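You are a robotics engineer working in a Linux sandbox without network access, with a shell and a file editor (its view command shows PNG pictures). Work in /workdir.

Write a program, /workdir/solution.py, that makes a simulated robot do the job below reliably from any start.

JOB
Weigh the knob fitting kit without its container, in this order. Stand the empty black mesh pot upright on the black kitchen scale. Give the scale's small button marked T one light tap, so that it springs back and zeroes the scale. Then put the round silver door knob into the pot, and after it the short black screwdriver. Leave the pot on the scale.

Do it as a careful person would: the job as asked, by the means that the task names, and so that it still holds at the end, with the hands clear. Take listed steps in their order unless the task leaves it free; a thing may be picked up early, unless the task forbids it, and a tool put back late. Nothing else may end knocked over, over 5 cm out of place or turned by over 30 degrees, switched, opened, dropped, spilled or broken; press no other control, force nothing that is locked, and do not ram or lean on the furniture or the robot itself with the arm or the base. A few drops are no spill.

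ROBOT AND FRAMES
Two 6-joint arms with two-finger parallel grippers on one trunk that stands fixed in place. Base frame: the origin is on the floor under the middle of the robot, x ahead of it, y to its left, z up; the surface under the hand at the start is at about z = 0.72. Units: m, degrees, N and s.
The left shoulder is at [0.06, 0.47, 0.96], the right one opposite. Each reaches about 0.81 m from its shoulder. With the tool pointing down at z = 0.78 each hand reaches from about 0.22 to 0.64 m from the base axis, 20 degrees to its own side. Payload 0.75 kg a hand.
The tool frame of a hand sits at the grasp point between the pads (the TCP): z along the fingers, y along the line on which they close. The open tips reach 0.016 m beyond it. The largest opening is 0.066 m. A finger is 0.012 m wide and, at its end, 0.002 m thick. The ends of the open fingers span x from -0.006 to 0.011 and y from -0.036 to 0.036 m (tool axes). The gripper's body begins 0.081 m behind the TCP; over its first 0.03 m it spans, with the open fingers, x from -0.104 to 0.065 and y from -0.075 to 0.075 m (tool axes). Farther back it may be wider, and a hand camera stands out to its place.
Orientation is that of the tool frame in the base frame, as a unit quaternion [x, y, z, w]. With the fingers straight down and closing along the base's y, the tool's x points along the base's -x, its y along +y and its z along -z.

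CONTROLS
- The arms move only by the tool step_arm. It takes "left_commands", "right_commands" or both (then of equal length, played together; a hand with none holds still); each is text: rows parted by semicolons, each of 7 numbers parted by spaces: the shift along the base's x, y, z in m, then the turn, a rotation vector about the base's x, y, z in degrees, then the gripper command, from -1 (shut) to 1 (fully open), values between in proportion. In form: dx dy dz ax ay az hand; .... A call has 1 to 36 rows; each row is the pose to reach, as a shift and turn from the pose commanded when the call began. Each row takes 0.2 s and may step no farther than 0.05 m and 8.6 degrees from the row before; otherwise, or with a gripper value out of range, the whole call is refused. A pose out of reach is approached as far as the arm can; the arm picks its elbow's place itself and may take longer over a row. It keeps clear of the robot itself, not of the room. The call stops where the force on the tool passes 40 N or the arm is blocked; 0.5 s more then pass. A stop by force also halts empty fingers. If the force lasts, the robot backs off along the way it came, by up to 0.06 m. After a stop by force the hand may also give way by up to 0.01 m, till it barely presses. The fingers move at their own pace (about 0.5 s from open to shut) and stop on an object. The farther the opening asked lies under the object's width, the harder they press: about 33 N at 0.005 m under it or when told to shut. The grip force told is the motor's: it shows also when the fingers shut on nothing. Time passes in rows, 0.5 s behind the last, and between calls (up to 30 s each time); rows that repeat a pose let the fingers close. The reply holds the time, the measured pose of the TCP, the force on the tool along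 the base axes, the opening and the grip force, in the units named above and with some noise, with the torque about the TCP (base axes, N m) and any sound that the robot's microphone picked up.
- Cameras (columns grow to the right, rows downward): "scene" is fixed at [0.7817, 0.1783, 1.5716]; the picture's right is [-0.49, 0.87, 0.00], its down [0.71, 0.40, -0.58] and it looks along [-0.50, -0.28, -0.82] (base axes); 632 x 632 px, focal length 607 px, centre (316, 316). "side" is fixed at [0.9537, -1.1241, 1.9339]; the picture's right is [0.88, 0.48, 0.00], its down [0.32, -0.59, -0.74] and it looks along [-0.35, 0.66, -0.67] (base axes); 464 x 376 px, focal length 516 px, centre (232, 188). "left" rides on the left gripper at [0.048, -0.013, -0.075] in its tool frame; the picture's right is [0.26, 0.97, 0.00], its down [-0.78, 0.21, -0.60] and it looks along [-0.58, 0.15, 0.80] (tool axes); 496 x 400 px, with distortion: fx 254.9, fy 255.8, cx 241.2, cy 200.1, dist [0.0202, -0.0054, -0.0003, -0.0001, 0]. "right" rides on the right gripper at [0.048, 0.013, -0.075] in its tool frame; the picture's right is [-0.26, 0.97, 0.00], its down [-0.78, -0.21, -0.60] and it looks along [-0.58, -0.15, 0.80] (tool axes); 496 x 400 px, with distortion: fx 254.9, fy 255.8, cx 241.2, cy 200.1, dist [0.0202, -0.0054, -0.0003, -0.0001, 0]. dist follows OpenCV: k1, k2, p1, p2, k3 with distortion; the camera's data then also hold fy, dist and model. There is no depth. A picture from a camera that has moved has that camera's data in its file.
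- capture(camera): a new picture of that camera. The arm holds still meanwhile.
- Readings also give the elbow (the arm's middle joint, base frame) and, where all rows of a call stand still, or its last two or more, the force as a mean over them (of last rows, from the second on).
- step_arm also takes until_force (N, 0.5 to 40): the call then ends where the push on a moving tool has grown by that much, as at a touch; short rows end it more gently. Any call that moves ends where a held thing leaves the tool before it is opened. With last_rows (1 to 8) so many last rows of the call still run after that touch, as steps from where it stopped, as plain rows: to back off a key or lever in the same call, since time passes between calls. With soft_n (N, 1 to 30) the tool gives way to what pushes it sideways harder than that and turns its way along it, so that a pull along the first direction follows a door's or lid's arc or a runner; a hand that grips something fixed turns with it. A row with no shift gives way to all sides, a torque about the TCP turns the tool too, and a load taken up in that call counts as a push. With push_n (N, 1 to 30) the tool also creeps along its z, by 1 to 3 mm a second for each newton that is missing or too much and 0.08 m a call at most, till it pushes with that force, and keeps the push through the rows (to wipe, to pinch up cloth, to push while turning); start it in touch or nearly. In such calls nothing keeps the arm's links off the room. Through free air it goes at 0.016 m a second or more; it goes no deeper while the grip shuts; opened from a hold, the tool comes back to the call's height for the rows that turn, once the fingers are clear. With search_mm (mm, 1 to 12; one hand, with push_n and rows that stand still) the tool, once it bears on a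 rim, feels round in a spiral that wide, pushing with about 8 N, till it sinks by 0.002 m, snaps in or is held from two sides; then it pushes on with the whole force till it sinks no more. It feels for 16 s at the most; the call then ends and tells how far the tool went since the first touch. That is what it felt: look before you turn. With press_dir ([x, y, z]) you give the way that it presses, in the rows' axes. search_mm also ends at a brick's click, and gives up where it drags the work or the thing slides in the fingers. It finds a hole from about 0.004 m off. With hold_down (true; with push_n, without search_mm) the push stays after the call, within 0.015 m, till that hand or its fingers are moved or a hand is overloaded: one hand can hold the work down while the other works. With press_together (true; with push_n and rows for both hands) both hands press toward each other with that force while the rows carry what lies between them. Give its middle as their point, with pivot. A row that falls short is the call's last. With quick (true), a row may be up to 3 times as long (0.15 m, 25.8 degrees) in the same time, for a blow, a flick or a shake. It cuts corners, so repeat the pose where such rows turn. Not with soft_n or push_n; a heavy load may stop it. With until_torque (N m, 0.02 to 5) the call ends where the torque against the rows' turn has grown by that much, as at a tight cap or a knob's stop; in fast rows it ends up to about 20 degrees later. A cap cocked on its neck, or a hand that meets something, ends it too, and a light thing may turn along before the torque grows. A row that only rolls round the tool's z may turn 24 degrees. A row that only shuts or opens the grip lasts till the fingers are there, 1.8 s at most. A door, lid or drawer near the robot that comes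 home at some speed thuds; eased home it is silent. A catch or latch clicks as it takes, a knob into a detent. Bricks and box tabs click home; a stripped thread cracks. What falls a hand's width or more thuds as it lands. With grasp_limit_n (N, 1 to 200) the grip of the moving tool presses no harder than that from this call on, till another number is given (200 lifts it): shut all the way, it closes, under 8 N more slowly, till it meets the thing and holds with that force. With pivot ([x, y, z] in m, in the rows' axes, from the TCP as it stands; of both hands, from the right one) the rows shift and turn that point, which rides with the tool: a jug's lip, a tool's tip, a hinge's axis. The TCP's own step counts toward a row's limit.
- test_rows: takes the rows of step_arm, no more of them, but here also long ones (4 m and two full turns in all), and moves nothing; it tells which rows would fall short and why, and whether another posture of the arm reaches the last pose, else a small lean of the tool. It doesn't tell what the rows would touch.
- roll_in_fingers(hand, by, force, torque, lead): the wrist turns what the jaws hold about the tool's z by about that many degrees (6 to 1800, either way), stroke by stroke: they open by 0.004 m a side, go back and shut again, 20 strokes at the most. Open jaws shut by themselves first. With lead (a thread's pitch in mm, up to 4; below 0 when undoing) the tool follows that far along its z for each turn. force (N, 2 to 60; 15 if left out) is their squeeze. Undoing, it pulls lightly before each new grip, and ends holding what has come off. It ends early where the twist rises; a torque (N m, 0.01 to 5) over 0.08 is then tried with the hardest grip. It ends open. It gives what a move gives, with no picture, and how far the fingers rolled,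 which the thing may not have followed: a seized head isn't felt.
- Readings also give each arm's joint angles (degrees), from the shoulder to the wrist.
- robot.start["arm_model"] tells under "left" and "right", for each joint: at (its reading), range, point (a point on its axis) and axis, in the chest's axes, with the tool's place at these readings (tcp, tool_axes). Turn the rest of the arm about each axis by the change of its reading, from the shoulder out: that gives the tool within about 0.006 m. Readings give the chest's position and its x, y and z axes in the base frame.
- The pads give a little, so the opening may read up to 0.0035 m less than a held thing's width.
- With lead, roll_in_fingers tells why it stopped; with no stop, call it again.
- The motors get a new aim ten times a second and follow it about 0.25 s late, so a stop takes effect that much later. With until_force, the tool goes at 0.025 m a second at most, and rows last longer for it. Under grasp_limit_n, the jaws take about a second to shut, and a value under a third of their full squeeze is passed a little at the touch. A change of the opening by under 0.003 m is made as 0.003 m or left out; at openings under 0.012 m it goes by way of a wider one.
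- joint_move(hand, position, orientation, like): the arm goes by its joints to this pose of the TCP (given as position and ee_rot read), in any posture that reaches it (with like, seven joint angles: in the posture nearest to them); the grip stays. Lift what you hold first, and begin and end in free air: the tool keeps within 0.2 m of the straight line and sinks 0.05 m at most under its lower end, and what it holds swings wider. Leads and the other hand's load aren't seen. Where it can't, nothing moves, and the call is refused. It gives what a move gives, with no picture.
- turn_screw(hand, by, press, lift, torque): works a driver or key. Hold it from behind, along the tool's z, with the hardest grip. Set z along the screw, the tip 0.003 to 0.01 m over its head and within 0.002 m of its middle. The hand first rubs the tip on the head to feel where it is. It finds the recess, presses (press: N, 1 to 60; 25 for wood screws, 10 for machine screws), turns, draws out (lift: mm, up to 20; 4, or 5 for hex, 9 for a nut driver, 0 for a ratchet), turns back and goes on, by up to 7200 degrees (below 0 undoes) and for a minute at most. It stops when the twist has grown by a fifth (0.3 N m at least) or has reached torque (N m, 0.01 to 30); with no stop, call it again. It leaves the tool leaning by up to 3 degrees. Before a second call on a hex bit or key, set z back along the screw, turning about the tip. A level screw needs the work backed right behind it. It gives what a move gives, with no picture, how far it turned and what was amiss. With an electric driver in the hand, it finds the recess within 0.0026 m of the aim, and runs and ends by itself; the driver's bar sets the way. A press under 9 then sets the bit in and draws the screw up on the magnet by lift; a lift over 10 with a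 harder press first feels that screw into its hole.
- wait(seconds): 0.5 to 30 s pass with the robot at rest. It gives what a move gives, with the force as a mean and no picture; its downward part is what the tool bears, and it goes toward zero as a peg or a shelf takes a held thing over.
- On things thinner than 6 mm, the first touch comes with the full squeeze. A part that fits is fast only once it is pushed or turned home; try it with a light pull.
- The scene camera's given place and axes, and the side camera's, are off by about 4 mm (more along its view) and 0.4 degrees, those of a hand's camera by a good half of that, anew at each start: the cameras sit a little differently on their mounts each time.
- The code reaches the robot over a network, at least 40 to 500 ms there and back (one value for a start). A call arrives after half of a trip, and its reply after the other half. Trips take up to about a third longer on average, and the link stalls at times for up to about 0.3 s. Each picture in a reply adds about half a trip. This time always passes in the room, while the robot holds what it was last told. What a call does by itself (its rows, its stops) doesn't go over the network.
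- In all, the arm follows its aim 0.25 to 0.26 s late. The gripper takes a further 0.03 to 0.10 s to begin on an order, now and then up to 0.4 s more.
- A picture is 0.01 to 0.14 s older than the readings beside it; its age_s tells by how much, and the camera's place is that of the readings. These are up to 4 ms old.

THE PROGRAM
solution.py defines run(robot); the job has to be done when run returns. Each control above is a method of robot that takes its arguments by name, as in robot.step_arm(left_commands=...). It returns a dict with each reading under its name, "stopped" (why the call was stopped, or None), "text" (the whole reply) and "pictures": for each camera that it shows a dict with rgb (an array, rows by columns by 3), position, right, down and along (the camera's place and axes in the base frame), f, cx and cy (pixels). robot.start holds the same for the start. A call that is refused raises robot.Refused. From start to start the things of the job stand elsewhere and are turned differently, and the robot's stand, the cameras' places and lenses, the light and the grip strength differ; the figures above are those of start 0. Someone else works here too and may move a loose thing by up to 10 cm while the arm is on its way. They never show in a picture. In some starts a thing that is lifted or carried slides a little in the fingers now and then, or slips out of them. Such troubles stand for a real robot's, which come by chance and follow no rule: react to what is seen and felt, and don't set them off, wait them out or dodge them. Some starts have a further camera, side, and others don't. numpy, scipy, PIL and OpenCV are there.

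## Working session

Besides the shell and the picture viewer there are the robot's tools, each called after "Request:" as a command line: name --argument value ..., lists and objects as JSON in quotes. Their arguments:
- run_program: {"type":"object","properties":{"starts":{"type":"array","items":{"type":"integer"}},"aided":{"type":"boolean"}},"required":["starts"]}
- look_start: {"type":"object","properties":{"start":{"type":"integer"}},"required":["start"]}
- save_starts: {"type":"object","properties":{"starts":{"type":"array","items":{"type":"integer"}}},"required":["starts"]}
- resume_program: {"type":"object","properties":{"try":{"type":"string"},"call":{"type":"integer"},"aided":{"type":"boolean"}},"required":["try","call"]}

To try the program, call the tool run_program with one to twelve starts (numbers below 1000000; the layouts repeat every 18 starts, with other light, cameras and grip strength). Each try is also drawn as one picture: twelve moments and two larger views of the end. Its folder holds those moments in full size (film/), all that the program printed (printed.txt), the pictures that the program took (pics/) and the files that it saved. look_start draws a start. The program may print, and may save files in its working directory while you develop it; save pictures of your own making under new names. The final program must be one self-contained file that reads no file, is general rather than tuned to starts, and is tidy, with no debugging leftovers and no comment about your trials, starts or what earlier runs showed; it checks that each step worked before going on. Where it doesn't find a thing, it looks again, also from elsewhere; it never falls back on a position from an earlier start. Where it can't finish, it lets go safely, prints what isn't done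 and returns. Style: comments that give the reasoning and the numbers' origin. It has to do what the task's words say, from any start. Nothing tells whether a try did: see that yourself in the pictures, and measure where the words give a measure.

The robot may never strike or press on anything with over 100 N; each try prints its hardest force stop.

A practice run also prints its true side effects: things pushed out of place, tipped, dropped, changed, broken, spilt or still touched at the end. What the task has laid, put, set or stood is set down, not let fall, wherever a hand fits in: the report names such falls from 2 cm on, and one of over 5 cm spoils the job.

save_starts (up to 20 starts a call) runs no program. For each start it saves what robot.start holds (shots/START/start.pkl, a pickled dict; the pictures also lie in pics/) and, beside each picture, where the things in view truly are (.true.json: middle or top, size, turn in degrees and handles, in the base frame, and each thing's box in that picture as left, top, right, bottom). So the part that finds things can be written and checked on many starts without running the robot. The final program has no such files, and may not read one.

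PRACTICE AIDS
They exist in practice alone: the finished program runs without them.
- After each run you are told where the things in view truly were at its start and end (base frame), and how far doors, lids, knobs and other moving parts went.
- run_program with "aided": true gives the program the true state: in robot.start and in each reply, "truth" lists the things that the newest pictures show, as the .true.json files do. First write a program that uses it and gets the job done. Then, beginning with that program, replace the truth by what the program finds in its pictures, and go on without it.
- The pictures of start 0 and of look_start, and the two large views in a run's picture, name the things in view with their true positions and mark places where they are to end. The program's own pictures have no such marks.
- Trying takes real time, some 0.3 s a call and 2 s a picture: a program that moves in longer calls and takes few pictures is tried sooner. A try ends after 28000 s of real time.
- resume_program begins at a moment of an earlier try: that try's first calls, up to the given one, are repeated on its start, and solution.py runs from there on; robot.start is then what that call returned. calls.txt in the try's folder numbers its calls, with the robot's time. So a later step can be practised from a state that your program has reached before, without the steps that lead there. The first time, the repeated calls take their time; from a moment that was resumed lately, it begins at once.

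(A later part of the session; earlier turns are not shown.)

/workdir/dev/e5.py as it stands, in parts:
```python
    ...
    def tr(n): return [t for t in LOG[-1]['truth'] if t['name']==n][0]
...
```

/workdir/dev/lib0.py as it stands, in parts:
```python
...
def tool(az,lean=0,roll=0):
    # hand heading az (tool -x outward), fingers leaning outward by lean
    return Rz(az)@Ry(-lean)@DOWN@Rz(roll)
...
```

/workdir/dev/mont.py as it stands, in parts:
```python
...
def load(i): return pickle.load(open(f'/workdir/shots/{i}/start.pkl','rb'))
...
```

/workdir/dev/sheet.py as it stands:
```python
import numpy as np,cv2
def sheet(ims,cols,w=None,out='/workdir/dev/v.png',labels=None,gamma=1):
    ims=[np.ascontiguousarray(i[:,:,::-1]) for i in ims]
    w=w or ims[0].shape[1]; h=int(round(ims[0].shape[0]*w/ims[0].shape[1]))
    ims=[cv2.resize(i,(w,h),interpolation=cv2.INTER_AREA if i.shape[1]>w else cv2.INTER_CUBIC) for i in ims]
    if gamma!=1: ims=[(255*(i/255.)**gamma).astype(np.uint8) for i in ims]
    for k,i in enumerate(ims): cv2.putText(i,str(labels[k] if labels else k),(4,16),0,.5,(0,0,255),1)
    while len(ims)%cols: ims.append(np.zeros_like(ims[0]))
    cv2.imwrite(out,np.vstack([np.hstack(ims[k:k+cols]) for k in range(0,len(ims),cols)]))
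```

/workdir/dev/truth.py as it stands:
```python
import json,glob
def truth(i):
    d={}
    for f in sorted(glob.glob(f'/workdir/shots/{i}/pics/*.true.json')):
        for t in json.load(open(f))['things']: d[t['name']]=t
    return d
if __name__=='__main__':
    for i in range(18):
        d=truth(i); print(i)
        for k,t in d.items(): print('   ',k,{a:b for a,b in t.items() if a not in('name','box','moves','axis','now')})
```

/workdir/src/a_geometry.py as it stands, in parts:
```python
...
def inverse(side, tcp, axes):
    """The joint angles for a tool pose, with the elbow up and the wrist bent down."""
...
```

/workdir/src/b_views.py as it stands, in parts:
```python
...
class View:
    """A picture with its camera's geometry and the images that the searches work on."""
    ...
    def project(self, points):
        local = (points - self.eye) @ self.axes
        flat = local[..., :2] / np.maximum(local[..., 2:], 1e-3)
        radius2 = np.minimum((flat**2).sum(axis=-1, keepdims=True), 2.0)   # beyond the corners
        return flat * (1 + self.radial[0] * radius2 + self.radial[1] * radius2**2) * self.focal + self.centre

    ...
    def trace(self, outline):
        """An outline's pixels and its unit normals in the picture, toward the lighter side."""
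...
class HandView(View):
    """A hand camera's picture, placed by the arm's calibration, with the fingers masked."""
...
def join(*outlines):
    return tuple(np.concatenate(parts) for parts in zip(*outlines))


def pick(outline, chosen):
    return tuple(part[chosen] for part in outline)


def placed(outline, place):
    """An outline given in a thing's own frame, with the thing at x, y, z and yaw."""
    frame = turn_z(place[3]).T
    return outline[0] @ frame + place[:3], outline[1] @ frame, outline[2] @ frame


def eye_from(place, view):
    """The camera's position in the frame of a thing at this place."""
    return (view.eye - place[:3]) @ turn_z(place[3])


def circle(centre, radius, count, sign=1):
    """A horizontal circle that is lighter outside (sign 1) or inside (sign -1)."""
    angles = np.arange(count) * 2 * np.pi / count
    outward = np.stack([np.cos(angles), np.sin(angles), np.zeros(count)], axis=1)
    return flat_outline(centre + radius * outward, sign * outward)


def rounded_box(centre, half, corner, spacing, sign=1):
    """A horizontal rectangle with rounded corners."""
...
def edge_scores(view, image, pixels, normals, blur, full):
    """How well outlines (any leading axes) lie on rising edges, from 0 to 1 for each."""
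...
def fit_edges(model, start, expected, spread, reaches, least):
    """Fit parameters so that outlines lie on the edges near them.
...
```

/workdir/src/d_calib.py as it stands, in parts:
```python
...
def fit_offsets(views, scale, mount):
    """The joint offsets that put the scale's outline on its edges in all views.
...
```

```bash
cd /workdir && cat > dev/q.py <<'E'
import sys,pickle; sys.path.insert(0,'/workdir/dev')
from sheet import sheet
L=pickle.load(open(sys.argv[1]+'/log.pkl','rb')); ids=[int(a) for a in sys.argv[4:]]
sheet([L[i]['pic']['rgb'] for i in ids],int(sys.argv[2]),int(sys.argv[3]),labels=[f"{i} {L[i]['tag']}" for i in ids],gamma=.8)
E
python3 dev/q.py runs/007_start9 3 496 0 1 2 3 4 5 6 7 8 9 12 14
```

```text
(no output)
```

View /workdir/dev/v.png

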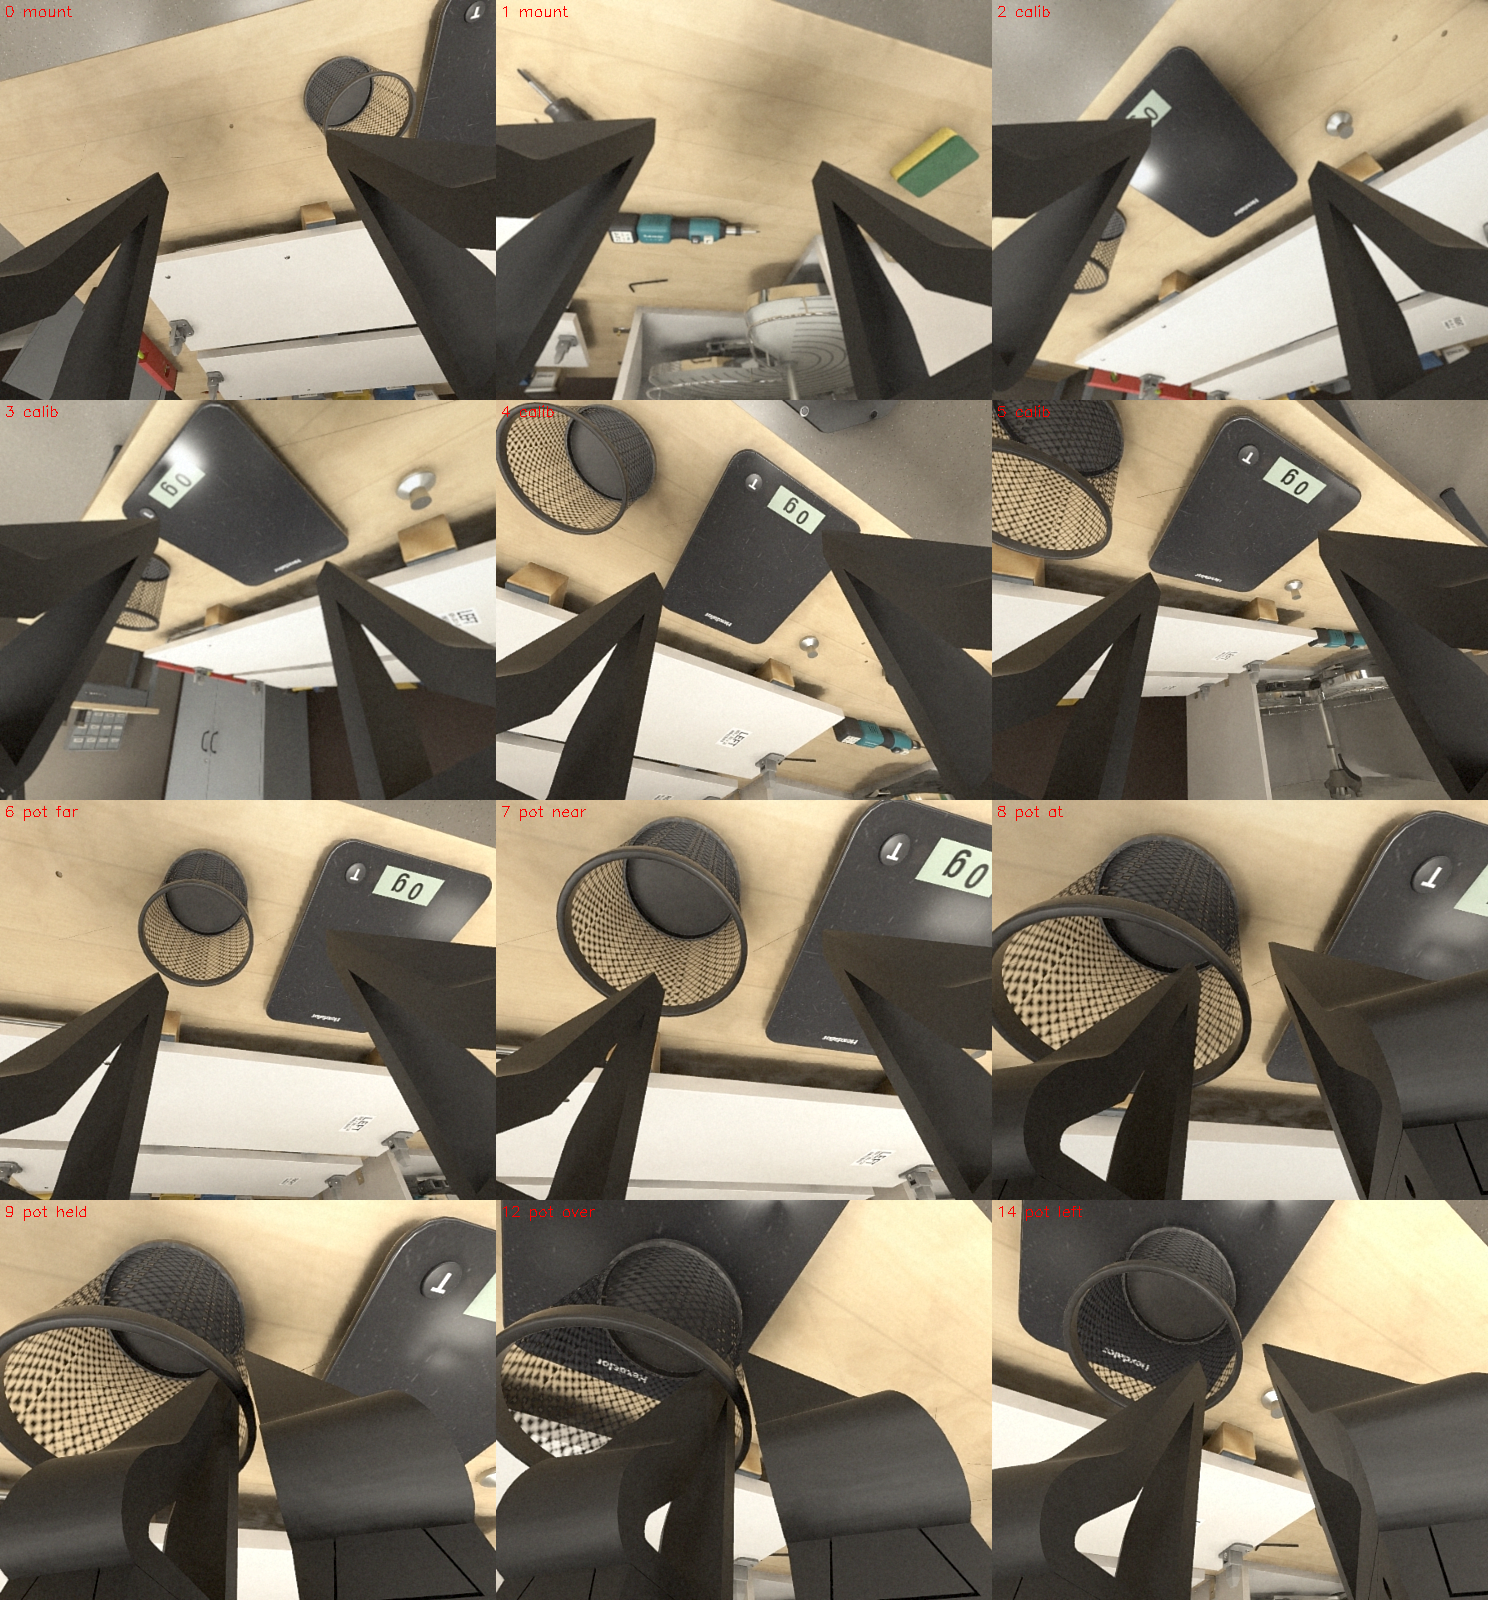

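```bash
cd /workdir && cat > dev/base.py <<'E'
import sys,pickle,time; sys.path.insert(0,'/workdir/dev')
import glob
for _f in sorted(glob.glob('/workdir/src/[a-z]_*.py')): exec(compile(open(_f).read(),_f,'exec'))
from sheet import sheet
np.set_printoptions(precision=2, suppress=True, linewidth=170)
def draw(view,pts,im=None,col=(255,0,0),z=2):
    if im is None: im=cv2.resize(view.rgb,None,fx=z,fy=z,interpolation=cv2.INTER_CUBIC)
    for p in view.project(np.atleast_2d(pts)):
        if abs(p).max()<3000: cv2.circle(im,tuple(int(v) for v in np.rint((p+.5)*z-.5)),1,col,-1)
    return im
E
cat > dev/a5.py <<'E'
exec(open('/workdir/dev/base.py').read())
def scale_outline(eye):
    rim=rounded_box([0,0,.018],(.11,.085),.02,.008)
    rim=pick(rim,((eye-rim[0])*rim[2]).sum(1)<.01)
    return join(rim,rounded_box([-.088,0,.018],(.013,.031),0,.003,-1))
L=pickle.load(open('runs/007_start9/log.pkl','rb')); scale=np.array([.45,-.1,.72,0])
V=[HandView(L[i]['pic'],'left',L[i]['w'],np.zeros(6),L[i]['mount']) for i in(2,3)]
ims=[draw(v,placed(scale_outline(eye_from(scale,v)),scale)[0]) for v in V]
off,sc,sup=fit_offsets(V,scale,L[2]['mount']); print(np.degrees(off),sc,sup)
for v,im in zip(V,ims): draw(v,placed(scale_outline(eye_from(sc,v)),sc)[0],im,(0,255,0))
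print([np.degrees(v.joints) for v in V])
sheet(ims,2)
E
python3 dev/a5.py
```

```text
[-0.82 -0.5  -0.75  3.82 -1.26 -0.12] [ 0.46 -0.1   0.72 -0.01] 0.5632183908045977
[array([-55.6 ,  47.27,  39.7 ,   0.16,  93.54,   0.09]), array([-55.56,  24.86,  92.35,  -0.59,  37.97,   0.55])]
```

View /workdir/dev/v.png

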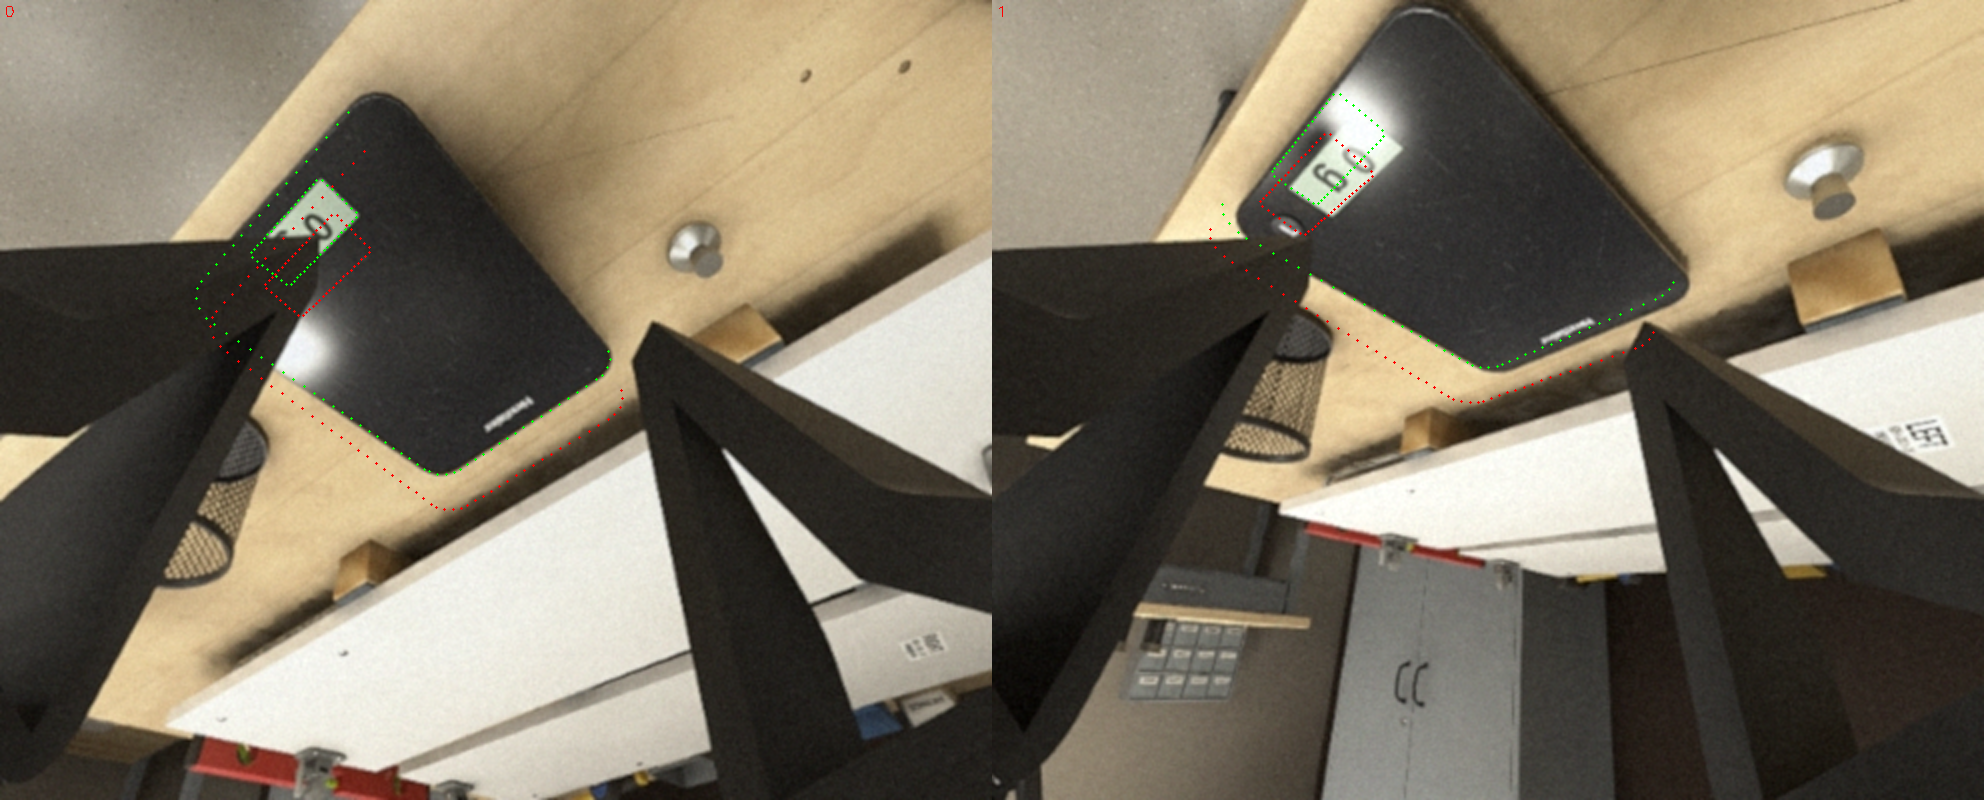

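```bash
cd /workdir && cat > dev/a6.py <<'E'
exec(open('/workdir/dev/base.py').read())
def scale_outline(eye):
    rim=rounded_box([0,0,.018],(.11,.085),.02,.008)
    low=rounded_box([0,0,.0],(.11,.085),.02,.008)
    far=((eye-rim[0])*rim[2]).sum(1)<.01
    return join(pick(rim,far),pick(low,~far),rounded_box([-.088,0,.018],(.013,.031),0,.003,-1))
L=pickle.load(open('runs/007_start9/log.pkl','rb')); scale=np.array([.45,-.1,.72,0])
ims=[]
for i in (2,3,4,5,24,29,39):
    v=HandView(L[i]['pic'],L[i]['cam'],L[i]['w'],np.zeros(6),L[i]['mount']); e0,a0=v.eye.copy(),v.axes.copy()
    o=placed(scale_outline(eye_from(scale,v)),scale)
    def setp(x): v.eye=e0+x[3:]; v.axes=a0@Rotation.from_rotvec(x[:3]).as_matrix(); return v
    st=np.radians(np.arange(-8,8.1,1.)); tr=np.array([[a,b,c,0,0,0] for a in st for b in st for c in st])
    px,nr=zip(*(setp(t).trace(o) for t in tr)); s=edge_scores(v,v.light,np.array(px),np.array(nr),4.,4.)
    x,sup,seen=fit_edges(lambda x:[(setp(x),v.light,o)],tr[s.argmax()],np.zeros(6),np.array([.06]*3+[.01]*3),(16,10,6,4,3),.8)
    setp(x); tool=v.axes@v.turn.T; q=inverse(v.side,v.eye-tool@(v.nominal+L[i]['mount']),tool)
    print(i,'sup %.2f %.2f'%(sup,seen),'q',np.degrees(v.joints).round(),'off',np.degrees(q-v.joints),'d',x[3:]*1e3,L[i]['pic']['age_s'])
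    ims.append(draw(v,o[0],col=(0,255,0)))
sheet(ims,4,496)
E
python3 dev/a6.py
```

```text
2 sup 0.79 0.67 q [-56.  47.  40.   0.  94.   0.] off [-1.9  -2.03  2.21  3.97 -2.77 -2.44] d [-8.65 -5.9   5.52] 0.096
3 sup 0.86 0.89 q [-56.  25.  92.  -1.  38.   1.] off [-3.11 -1.19  1.26  5.94 -2.76 -3.51] d [-13.33  -9.36   3.43] 0.089
4 sup 0.96 0.90 q [43. 16. 92.  0. 72.  0.] off [-0.35 -1.8   1.55  1.25 -0.88 -3.28] d [-2.98 -5.82  4.8 ] 0.078
5 sup 0.92 0.95 q [ 44.  -1. 129.  -1.  26.   1.] off [ 0.78 -0.97  1.32 -0.37 -1.67 -1.12] d [-4.23 -0.71 -0.44] 0.072
24 sup 0.53 0.41 q [-40.  34.  84.  -3.  33.  -0.] off [  4.24  -3.49   5.22 -23.8    4.86  26.37] d [-14.69  26.28   9.53] 0.086
29 sup 0.87 0.34 q [-52.  38.  69.  -4.  44.  -0.] off [-0.58 -1.91  3.28  0.1  -4.7   2.84] d [-3.38  0.05  1.66] 0.078
39 sup 0.57 0.26 q [-52.  54.  35.  -4.  60.   1.] off [ 0.3   0.63  0.16 -7.08 -0.03  3.45] d [-8.24 -5.5  -4.89] 0.104
```

View /workdir/dev/v.png

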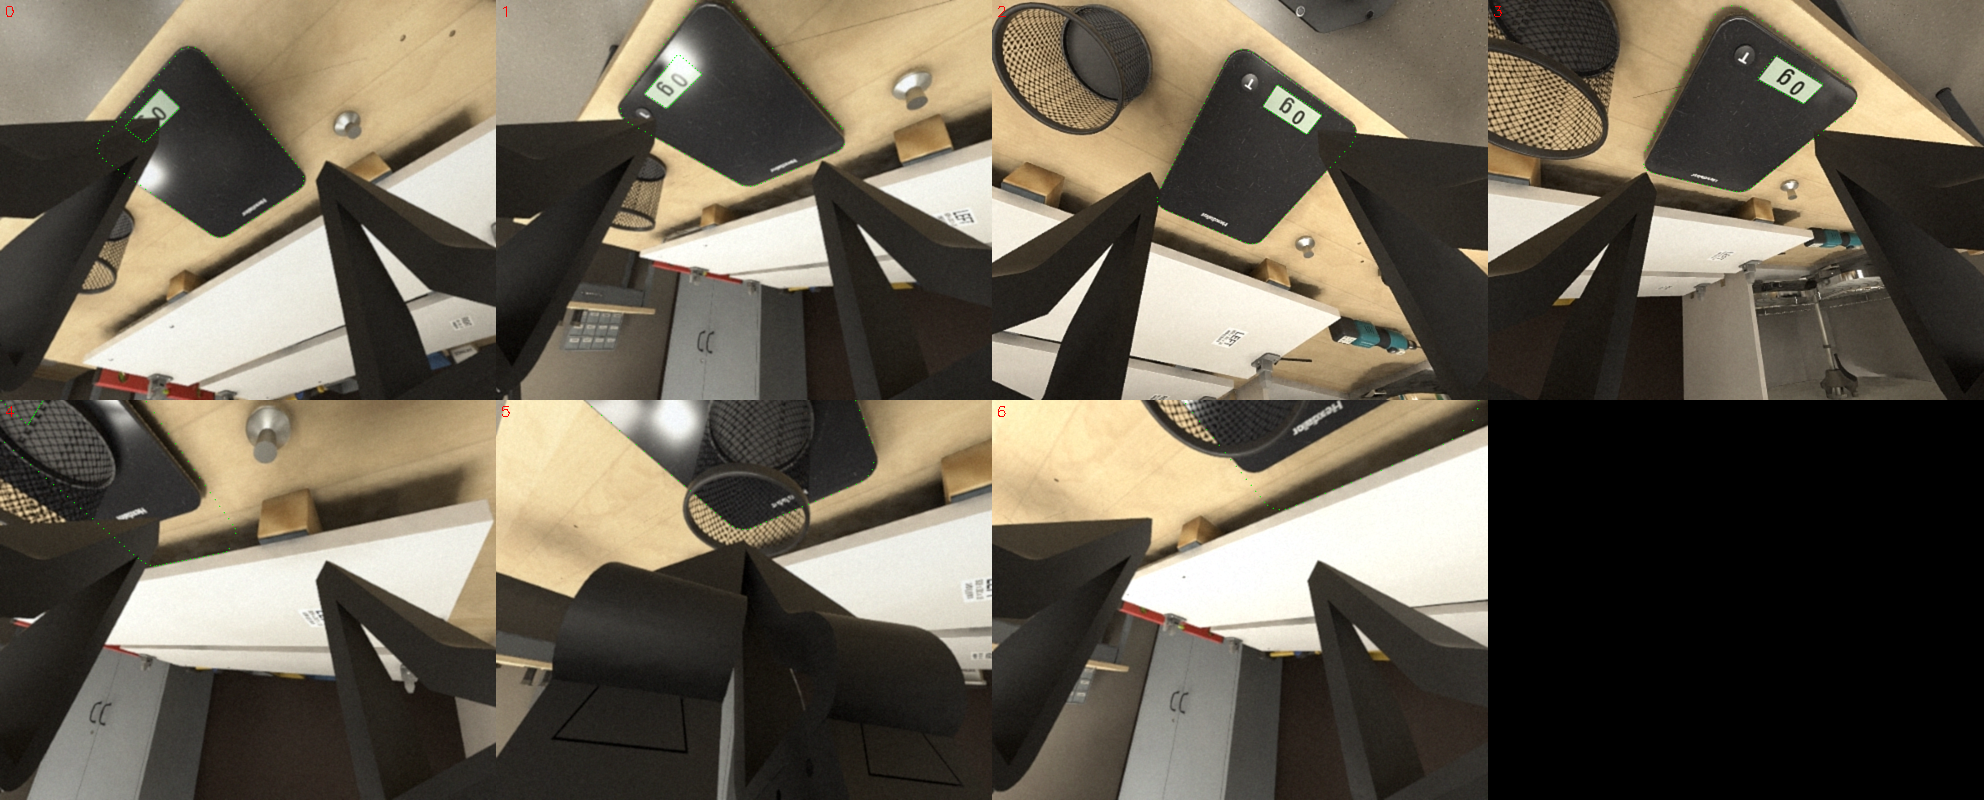

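```bash
cd /workdir && python3 dev/q.py runs/007_start9 4 496 16 17 18 19 22 24 25 26 41 42 43 44
```

```text
(no output)
```

View /workdir/dev/v.png

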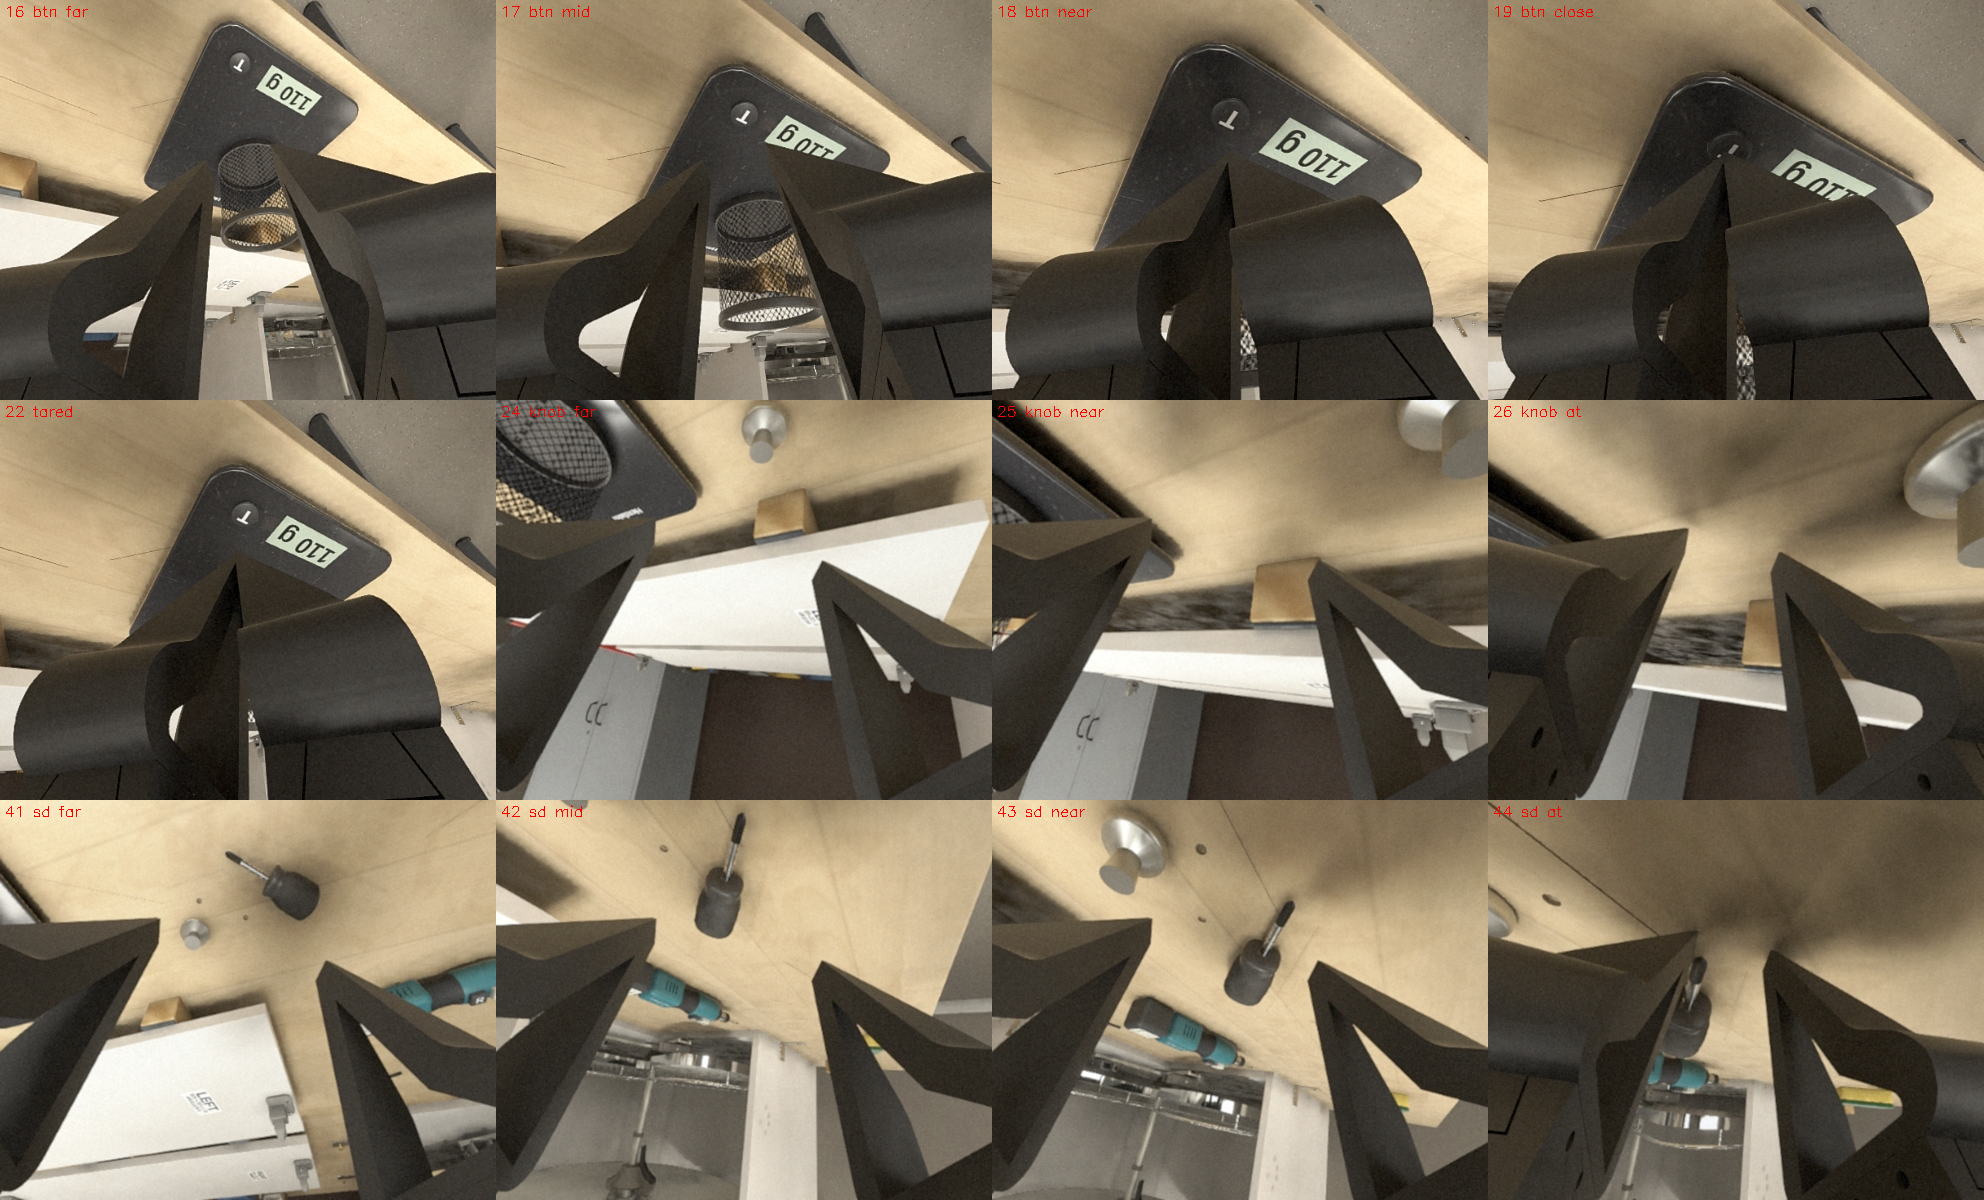

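```bash
cd /workdir && python3 -c "
import pickle
L=pickle.load(open('runs/007_start9/log.pkl','rb'))
for i in (0,15,19,20,21,22,23,24,25,26,28,41,42,43,44,45):
    T={t['name']:t for t in L[i]['truth']}
    print(i,L[i]['tag'],[ (k[:9],T[k].get('centre'),T[k].get('now',T[k].get('yaw'))) for k in ('spare door knob','stubby screwdriver','kitchen scale tare button') if k in T])
print(L[23]['truth'])
"; cat runs/007_start9/printed.txt | head -30; sed -n 60,100p runs/007_start9/calls.txt | cut -c1-150
```

```text
0 mount [('spare doo', [0.523, 0.058, 0.734], -23.0), ('stubby sc', [0.479, 0.213, 0.736], -133.0), ('kitchen s', [0.364, -0.155, 0.739], -0.0)]
15 pot left [('spare doo', [0.523, 0.058, 0.734], -23.0), ('stubby sc', [0.479, 0.213, 0.736], -133.0), ('kitchen s', [0.364, -0.155, 0.739], -0.0)]
19 btn close [('spare doo', [0.523, 0.058, 0.734], -23.0), ('stubby sc', [0.479, 0.213, 0.736], -133.0), ('kitchen s', [0.364, -0.155, 0.739], -0.0)]
20 press [('spare doo', [0.523, 0.058, 0.734], -23.0), ('stubby sc', [0.479, 0.213, 0.736], -133.0), ('kitchen s', [0.364, -0.155, 0.739], 0.0001)]
21 press [('spare doo', [0.523, 0.058, 0.734], -23.0), ('stubby sc', [0.479, 0.213, 0.736], -133.0), ('kitchen s', [0.364, -0.155, 0.737], 0.0018)]
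22 tared [('spare doo', [0.523, 0.058, 0.734], -23.0), ('stubby sc', [0.479, 0.213, 0.736], -133.0), ('kitchen s', [0.364, -0.155, 0.739], -0.0)]
23 tared [('spare doo', [0.523, 0.058, 0.734], -23.0), ('stubby sc', [0.479, 0.213, 0.736], -133.0), ('kitchen s', [0.364, -0.155, 0.739], -0.0)]
24 knob far [('spare doo', [0.523, 0.058, 0.734], -23.0), ('stubby sc', [0.479, 0.213, 0.736], -133.0), ('kitchen s', [0.364, -0.155, 0.739], -0.0)]
25 knob near [('spare doo', [0.509, 0.124, 0.734], -77.0), ('stubby sc', [0.479, 0.213, 0.736], -133.0), ('kitchen s', [0.364, -0.155, 0.739], -0.0)]
26 knob at [('spare doo', [0.509, 0.124, 0.734], -77.0), ('stubby sc', [0.479, 0.213, 0.736], -133.0), ('kitchen s', [0.364, -0.155, 0.739], -0.0)]
28 knob lifted [('spare doo', [0.509, 0.124, 0.734], -77.0), ('stubby sc', [0.479, 0.213, 0.736], -133.0), ('kitchen s', [0.364, -0.155, 0.739], -0.0)]
41 sd far [('spare doo', [0.509, 0.124, 0.734], -77.0), ('stubby sc', [0.479, 0.213, 0.736], -133.0), ('kitchen s', [0.364, -0.155, 0.739], -0.0)]
42 sd mid [('spare doo', [0.509, 0.124, 0.734], -77.0), ('stubby sc', [0.479, 0.213, 0.736], -133.0), ('kitchen s', [0.364, -0.155, 0.739], -0.0)]
43 sd near [('spare doo', [0.509, 0.124, 0.734], -77.0), ('stubby sc', [0.479, 0.213, 0.736], -134.0), ('kitchen s', [0.364, -0.155, 0.739], -0.0)]
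44 sd at [('spare doo', [0.509, 0.124, 0.734], -77.0), ('stubby sc', [0.479, 0.214, 0.736], -136.0), ('kitchen s', [0.364, -0.155, 0.739], -0.0)]
45 sd held [('spare doo', [0.509, 0.124, 0.734], -77.0), ('stubby sc', [0.479, 0.215, 0.736], -144.0), ('kitchen s', [0.364, -0.155, 0.739], -0.0)]
[{'name': 'pen pot', 'centre': [0.459, -0.079, 0.787], 'size': [0.08, 0.08, 0.098], 'yaw': -18.0, 'tilt': 0, 'foot_top_z': [0.738, 0.836]}, {'name': 'kitchen scale pan', 'top': [0.468, -0.1, 0.738], 'size': [0.146, 0.14], 'yaw': -90.0}, {'name': 'kitchen scale tare button', 'centre': [0.364, -0.155, 0.739], 'handles': [[0.364, -0.155, 0.741]], 'moves': 'slides', 'axis': [0.0, 0.0, -1.0], 'now': -0.0, 'shut_open': [0.0, 0.002]}, {'name': 'spare door knob', 'centre': [0.523, 0.058, 0.734], 'size': [0.032, 0.032, 0.028], 'yaw': -23.0, 'tilt': 0, 'foot_top_z': [0.72, 0.748]}, {'name': 'stubby screwdriver', 'centre': [0.479, 0.213, 0.736], 'size': [0.095, 0.036, 0.033], 'yaw': -133.0, 'tilt': 0, 'foot_top_z': [0.72, 0.753], 'handles': [[0.497, 0.232, 0.736]]}, {'name': 'kitchen scale', 'centre': [0.45, -0.1, 0.729], 'size': [0.17, 0.22, 0.018], 'yaw': -90.0, 'tilt': 0, 'foot_top_z': [0.72, 0.738]}, {'name': 'screwdriver reverse button', 'centre': [0.657, 0.408, 0.763], 'moves': 'slides', 'axis': [0.0, 0.0, -1.0], 'now': -0.0, 'shut_open': [0.0, 0.003]}, {'name': 'screwdriver bit holder', 'centre': [0.647, 0.48, 0.741], 'moves': 'turns', 'axis': [0.14, -0.99, 0.0], 'pivot': [0.65, 0.46, 0.741], 'now': 0.0, 'shut_open': [0.0, 360.0]}, {'name': 'cordless screwdriver', 'centre': [0.661, 0.386, 0.741], 'size': [0.042, 0.042, 0.15], 'yaw': 8.0, 'tilt': 90, 'foot_top_z': [0.72, 0.762]}, {'name': 'left door panel', 'centre': [0.746, -0.225, 0.78], 'size': [0.301, 0.809, 0.109], 'yaw': 1.0, 'tilt':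 180, 'foot_top_z': [0.725, 0.834], 'handles': [[0.633, -0.477, 0.732]]}, {'name': 'screwdriver battery', 'centre': [0.671, 0.31, 0.741], 'size': [0.042, 0.042, 0.09], 'yaw': 8.0, 'tilt': 90, 'foot_top_z': [0.72, 0.762]}, {'name': 'padded batten', 'centre': [0.75, -0.315, 0.743], 'size': [0.045, 0.33, 0.046], 'yaw': -89.0, 'tilt': 0, 'foot_top_z': [0.72, 0.766]}, {'name': 'sponge', 'centre': [0.45, 0.74, 0.736], 'corners': [[0.503, 0.753, 0.723], [0.418, 0.783, 0.723], [0.398, 0.727, 0.723], [0.482, 0.696, 0.737]], 'top_z': 0.752}]
STOP stopped in row 1 (left hand): the force on the tool passed its limit at 40 N (the readings are from after the stop); the commanded pose is now the measured one left_position: [0.4762, -0.0878, 0.8126]
STOP stopped in row 1 (left hand): the force on the tool passed its limit at 40 N (the readings are from after the stop); the commanded pose is now the measured one left_position: [0.4683, -0.0764, 0.9208]
STOP stopped in row 6 (left hand): the force on the tool passed its limit at 46 N (the readings are from after the stop); the commanded pose is now the measured one left_position: [0.4326, 0.203, 0.7374]
STOP None left_position: [0.468, 0.0371, 0.882]
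STOP None left_position: [0.4431, 0.0331, 0.7752]
STOP None left_position: [0.4414, 0.0352, 0.7676]
STOP None left_position: [0.4388, 0.0388, 0.7555]
STOP None left_position: [0.4374, 0.0414, 0.7507]
STOP None left_position: [0.4342, 0.0453, 0.7391]
STOP None left_position: [0.4385, 0.035, 0.7564]
60 54.7 s step_arm
61 57.1 s step_arm
62 60.2 s step_arm
63 60.3 s capture
64 62.9 s step_arm
65 63.7 s step_arm
66 63.7 s capture
67 64.9 s step_arm
68 66.3 s step_arm
69 66.4 s capture
70 67.6 s step_arm
71 67.6 s capture
72 69.8 s step_arm
73 69.9 s capture
74 71.5 s step_arm
75 71.6 s capture
76 73.4 s step_arm
77 73.5 s capture
78 74.9 s step_arm
79 75.6 s step_arm
80 76.4 s step_arm
81 76.6 s capture
82 77.8 s step_arm
83 77.8 s capture
84 78.7 s step_arm
85 79.6 s step_arm
86 80.4 s step_arm
87 81.2 s step_arm
88 81.9 s step_arm
89 82.7 s step_arm
90 83.5 s step_arm
91 84.4 s step_arm
92 85.2 s step_arm
93 85.2 s capture
94 86.0 s step_arm
95 86.8 s step_arm
96 87.5 s step_arm
97 88.3 s step_arm
98 89.1 s step_arm
99 89.8 s step_arm
100 90.6 s step_arm
```

```bash
cd /workdir && cat > dev/a7.py <<'E'
exec(open('/workdir/dev/base.py').read())
L=pickle.load(open('runs/007_start9/log.pkl','rb')); ims=[];lab=[]
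for i in (11,13,15,20,21,23,37,40,57):
    v=View(L[i]['pic']); g=np.stack(np.meshgrid(np.arange(.06,-.09,-.0005),np.arange(-.05,-.12,-.0005)),-1)
    P=np.dstack([.45+g[...,1],-.1+g[...,0],np.full(g.shape[:2],.738)]); px=v.project(P).astype(np.float32)
    ims.append(cv2.remap(v.rgb,px[...,0],px[...,1],cv2.INTER_CUBIC)); lab.append(f"{i} {L[i]['tag']}")
sheet(ims,3,300,labels=lab)
E
python3 dev/a7.py
```

```text
(no output)
```

View /workdir/dev/v.png

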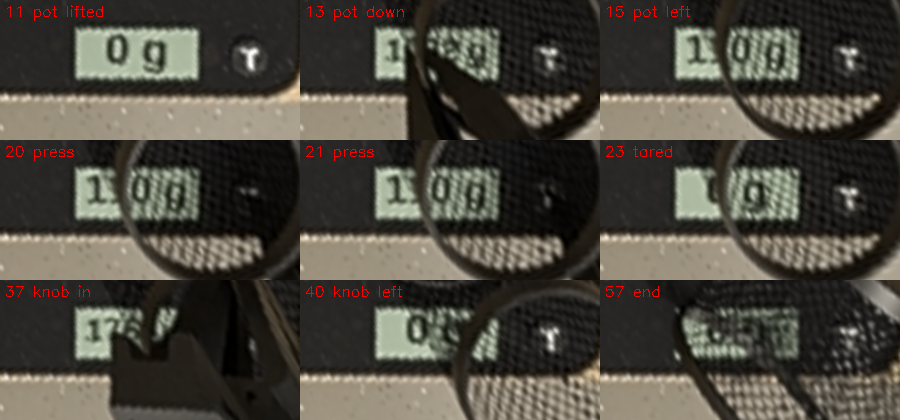

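```bash
cd /workdir
python3 - <<'E'
import pickle,glob
s=pickle.load(open('/workdir/shots/0/start.pkl','rb'))
print(s['arm_model']['left'])
E
python3 - <<'E'
import sys; sys.path.insert(0,'/workdir/dev')
from truth import truth
import numpy as np
for i in range(18):
    T=truth(i); o=[]
    sh=np.array([.06,.47]); 
    sc=np.array(T['kitchen scale']['centre'][:2]); k=np.array(T['spare door knob']['centre'][:2]); s=np.array(T['stubby screwdriver']['centre'][:2]); p=np.array(T['pen pot']['centre'][:2])
    b=np.degrees(np.arctan2(*(s-sh)[::-1]))
    print(i,'scale',sc,'pot',p,'knob',k,'%.2f'%np.linalg.norm(k-sh),'sd',s,'%.2f'%np.linalg.norm(s-sh),'tip rel %d'%((T['stubby screwdriver']['yaw']-b+180)%360-180),'door x0 %.3f y1 %.3f'%(T['left door panel']['centre'][0]-.15,T['left door panel']['centre'][1]+.405) if 'left door panel' in T else '')
E
```

```text
{'at': [53.88, 26.43, 0.0, 63.41, 0.08, 90.87, 53.76], 'range': [[-175.0, 175.0], [-104.0, 70.0], [0.0, 0.0], [2.0, 178.0], [-175.0, 175.0], [-105.0, 126.0], [-175.0, 175.0]], 'point': [[0.06, 0.47, -0.048], [0.06, 0.47, 0.0], [0.06, 0.47, 0.0], [0.1702, 0.319, 0.2421], [0.2881, 0.1575, 0.2427], [0.347, 0.0767, 0.2429], [0.3461, 0.0777, 0.1382]], 'axis': [[0.0, 0.0, -1.0], [0.8078, 0.5895, 0.0], [0.0, 0.0, 0.0], [0.8078, 0.5895, 0.0], [-0.5895, 0.8078, -0.0027], [0.8078, 0.5895, -0.0014], [0.0085, -0.0092, 0.9999]], 'slides': [False, False, False, False, False, False, False], 'tcp': [0.3454, 0.0785, 0.0432], 'tool_axes': [[-1.0, 0.0013, 0.0077], [0.0013, 1.0, 0.0092], [-0.0077, 0.0092, -0.9999]]}
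0 scale [ 0.45 -0.1 ] pot [ 0.513 -0.312] knob [0.522 0.129] 0.57 sd [0.395 0.149] 0.46 tip rel -116 
1 scale [0.45 0.  ] pot [ 0.447 -0.16 ] knob [0.358 0.274] 0.36 sd [0.496 0.202] 0.51 tip rel 73 
2 scale [ 0.45 -0.1 ] pot [ 0.391 -0.299] knob [0.396 0.099] 0.50 sd [0.498 0.168] 0.53 tip rel -65 
3 scale [0.45 0.  ] pot [ 0.445 -0.189] knob [0.361 0.203] 0.40 sd [0.416 0.304] 0.39 tip rel -98 door x0 0.596 y1 0.280
4 scale [0.5 0. ] pot [ 0.549 -0.177] knob [0.496 0.216] 0.50 sd [0.572 0.288] 0.54 tip rel -158 
5 scale [ 0.5  -0.05] pot [ 0.564 -0.327] knob [0.517 0.239] 0.51 sd [0.571 0.125] 0.62 tip rel 106 
6 scale [ 0.4  -0.05] pot [ 0.435 -0.363] knob [0.375 0.152] 0.45 sd [0.439 0.142] 0.50 tip rel 117 
7 scale [ 0.4  -0.05] pot [ 0.367 -0.243] knob [0.315 0.226] 0.35 sd [0.442 0.267] 0.43 tip rel -166 door x0 0.546 y1 0.230
8 scale [ 0.45 -0.05] pot [ 0.497 -0.346] knob [0.398 0.166] 0.45 sd [0.484 0.237] 0.48 tip rel 140 door x0 0.596 y1 0.230
9 scale [ 0.45 -0.1 ] pot [ 0.418 -0.283] knob [0.523 0.058] 0.62 sd [0.479 0.213] 0.49 tip rel -101 
10 scale [ 0.45 -0.05] pot [ 0.487 -0.345] knob [0.346 0.167] 0.42 sd [0.495 0.099] 0.57 tip rel 82 
11 scale [0.45 0.  ] pot [ 0.421 -0.263] knob [0.549 0.124] 0.60 sd [0.53  0.248] 0.52 tip rel -59 
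12 scale [ 0.45 -0.05] pot [ 0.407 -0.256] knob [0.5  0.08] 0.59 sd [0.456 0.175] 0.49 tip rel -5 
13 scale [ 0.4 -0.1] pot [ 0.45  -0.355] knob [0.488 0.128] 0.55 sd [0.392 0.167] 0.45 tip rel -163 
14 scale [ 0.4  -0.05] pot [ 0.448 -0.354] knob [0.388 0.148] 0.46 sd [0.376 0.245] 0.39 tip rel 74 
15 scale [ 0.45 -0.05] pot [ 0.484 -0.364] knob [0.389 0.254] 0.39 sd [0.508 0.213] 0.52 tip rel 160 
16 scale [ 0.5  -0.05] pot [ 0.559 -0.325] knob [0.511 0.211] 0.52 sd [0.583 0.291] 0.55 tip rel 172 
17 scale [ 0.4  -0.05] pot [ 0.373 -0.368] knob [0.384 0.258] 0.39 sd [0.375 0.101] 0.49 tip rel -41 
```

```bash
cd /workdir && cat > dev/a8.py <<'E'
exec(open('/workdir/dev/base.py').read())
L=pickle.load(open('runs/007_start9/log.pkl','rb')); ims=[]
for i,(u,v),r in ((3,(417,89),32),(24,(268,38),38),(43,(142,52),50),(41,(195,133),24),(41,(272,85),60),(42,(228,75),70),(43,(268,152),62),(4,(314,245),20)):
    ims.append(L[i]['pic']['rgb'][max(v-r,0):max(v-r,0)+2*r,u-r:u+r])
sheet(ims,4,400)
E
python3 dev/a8.py
```

```text
(no output)
```

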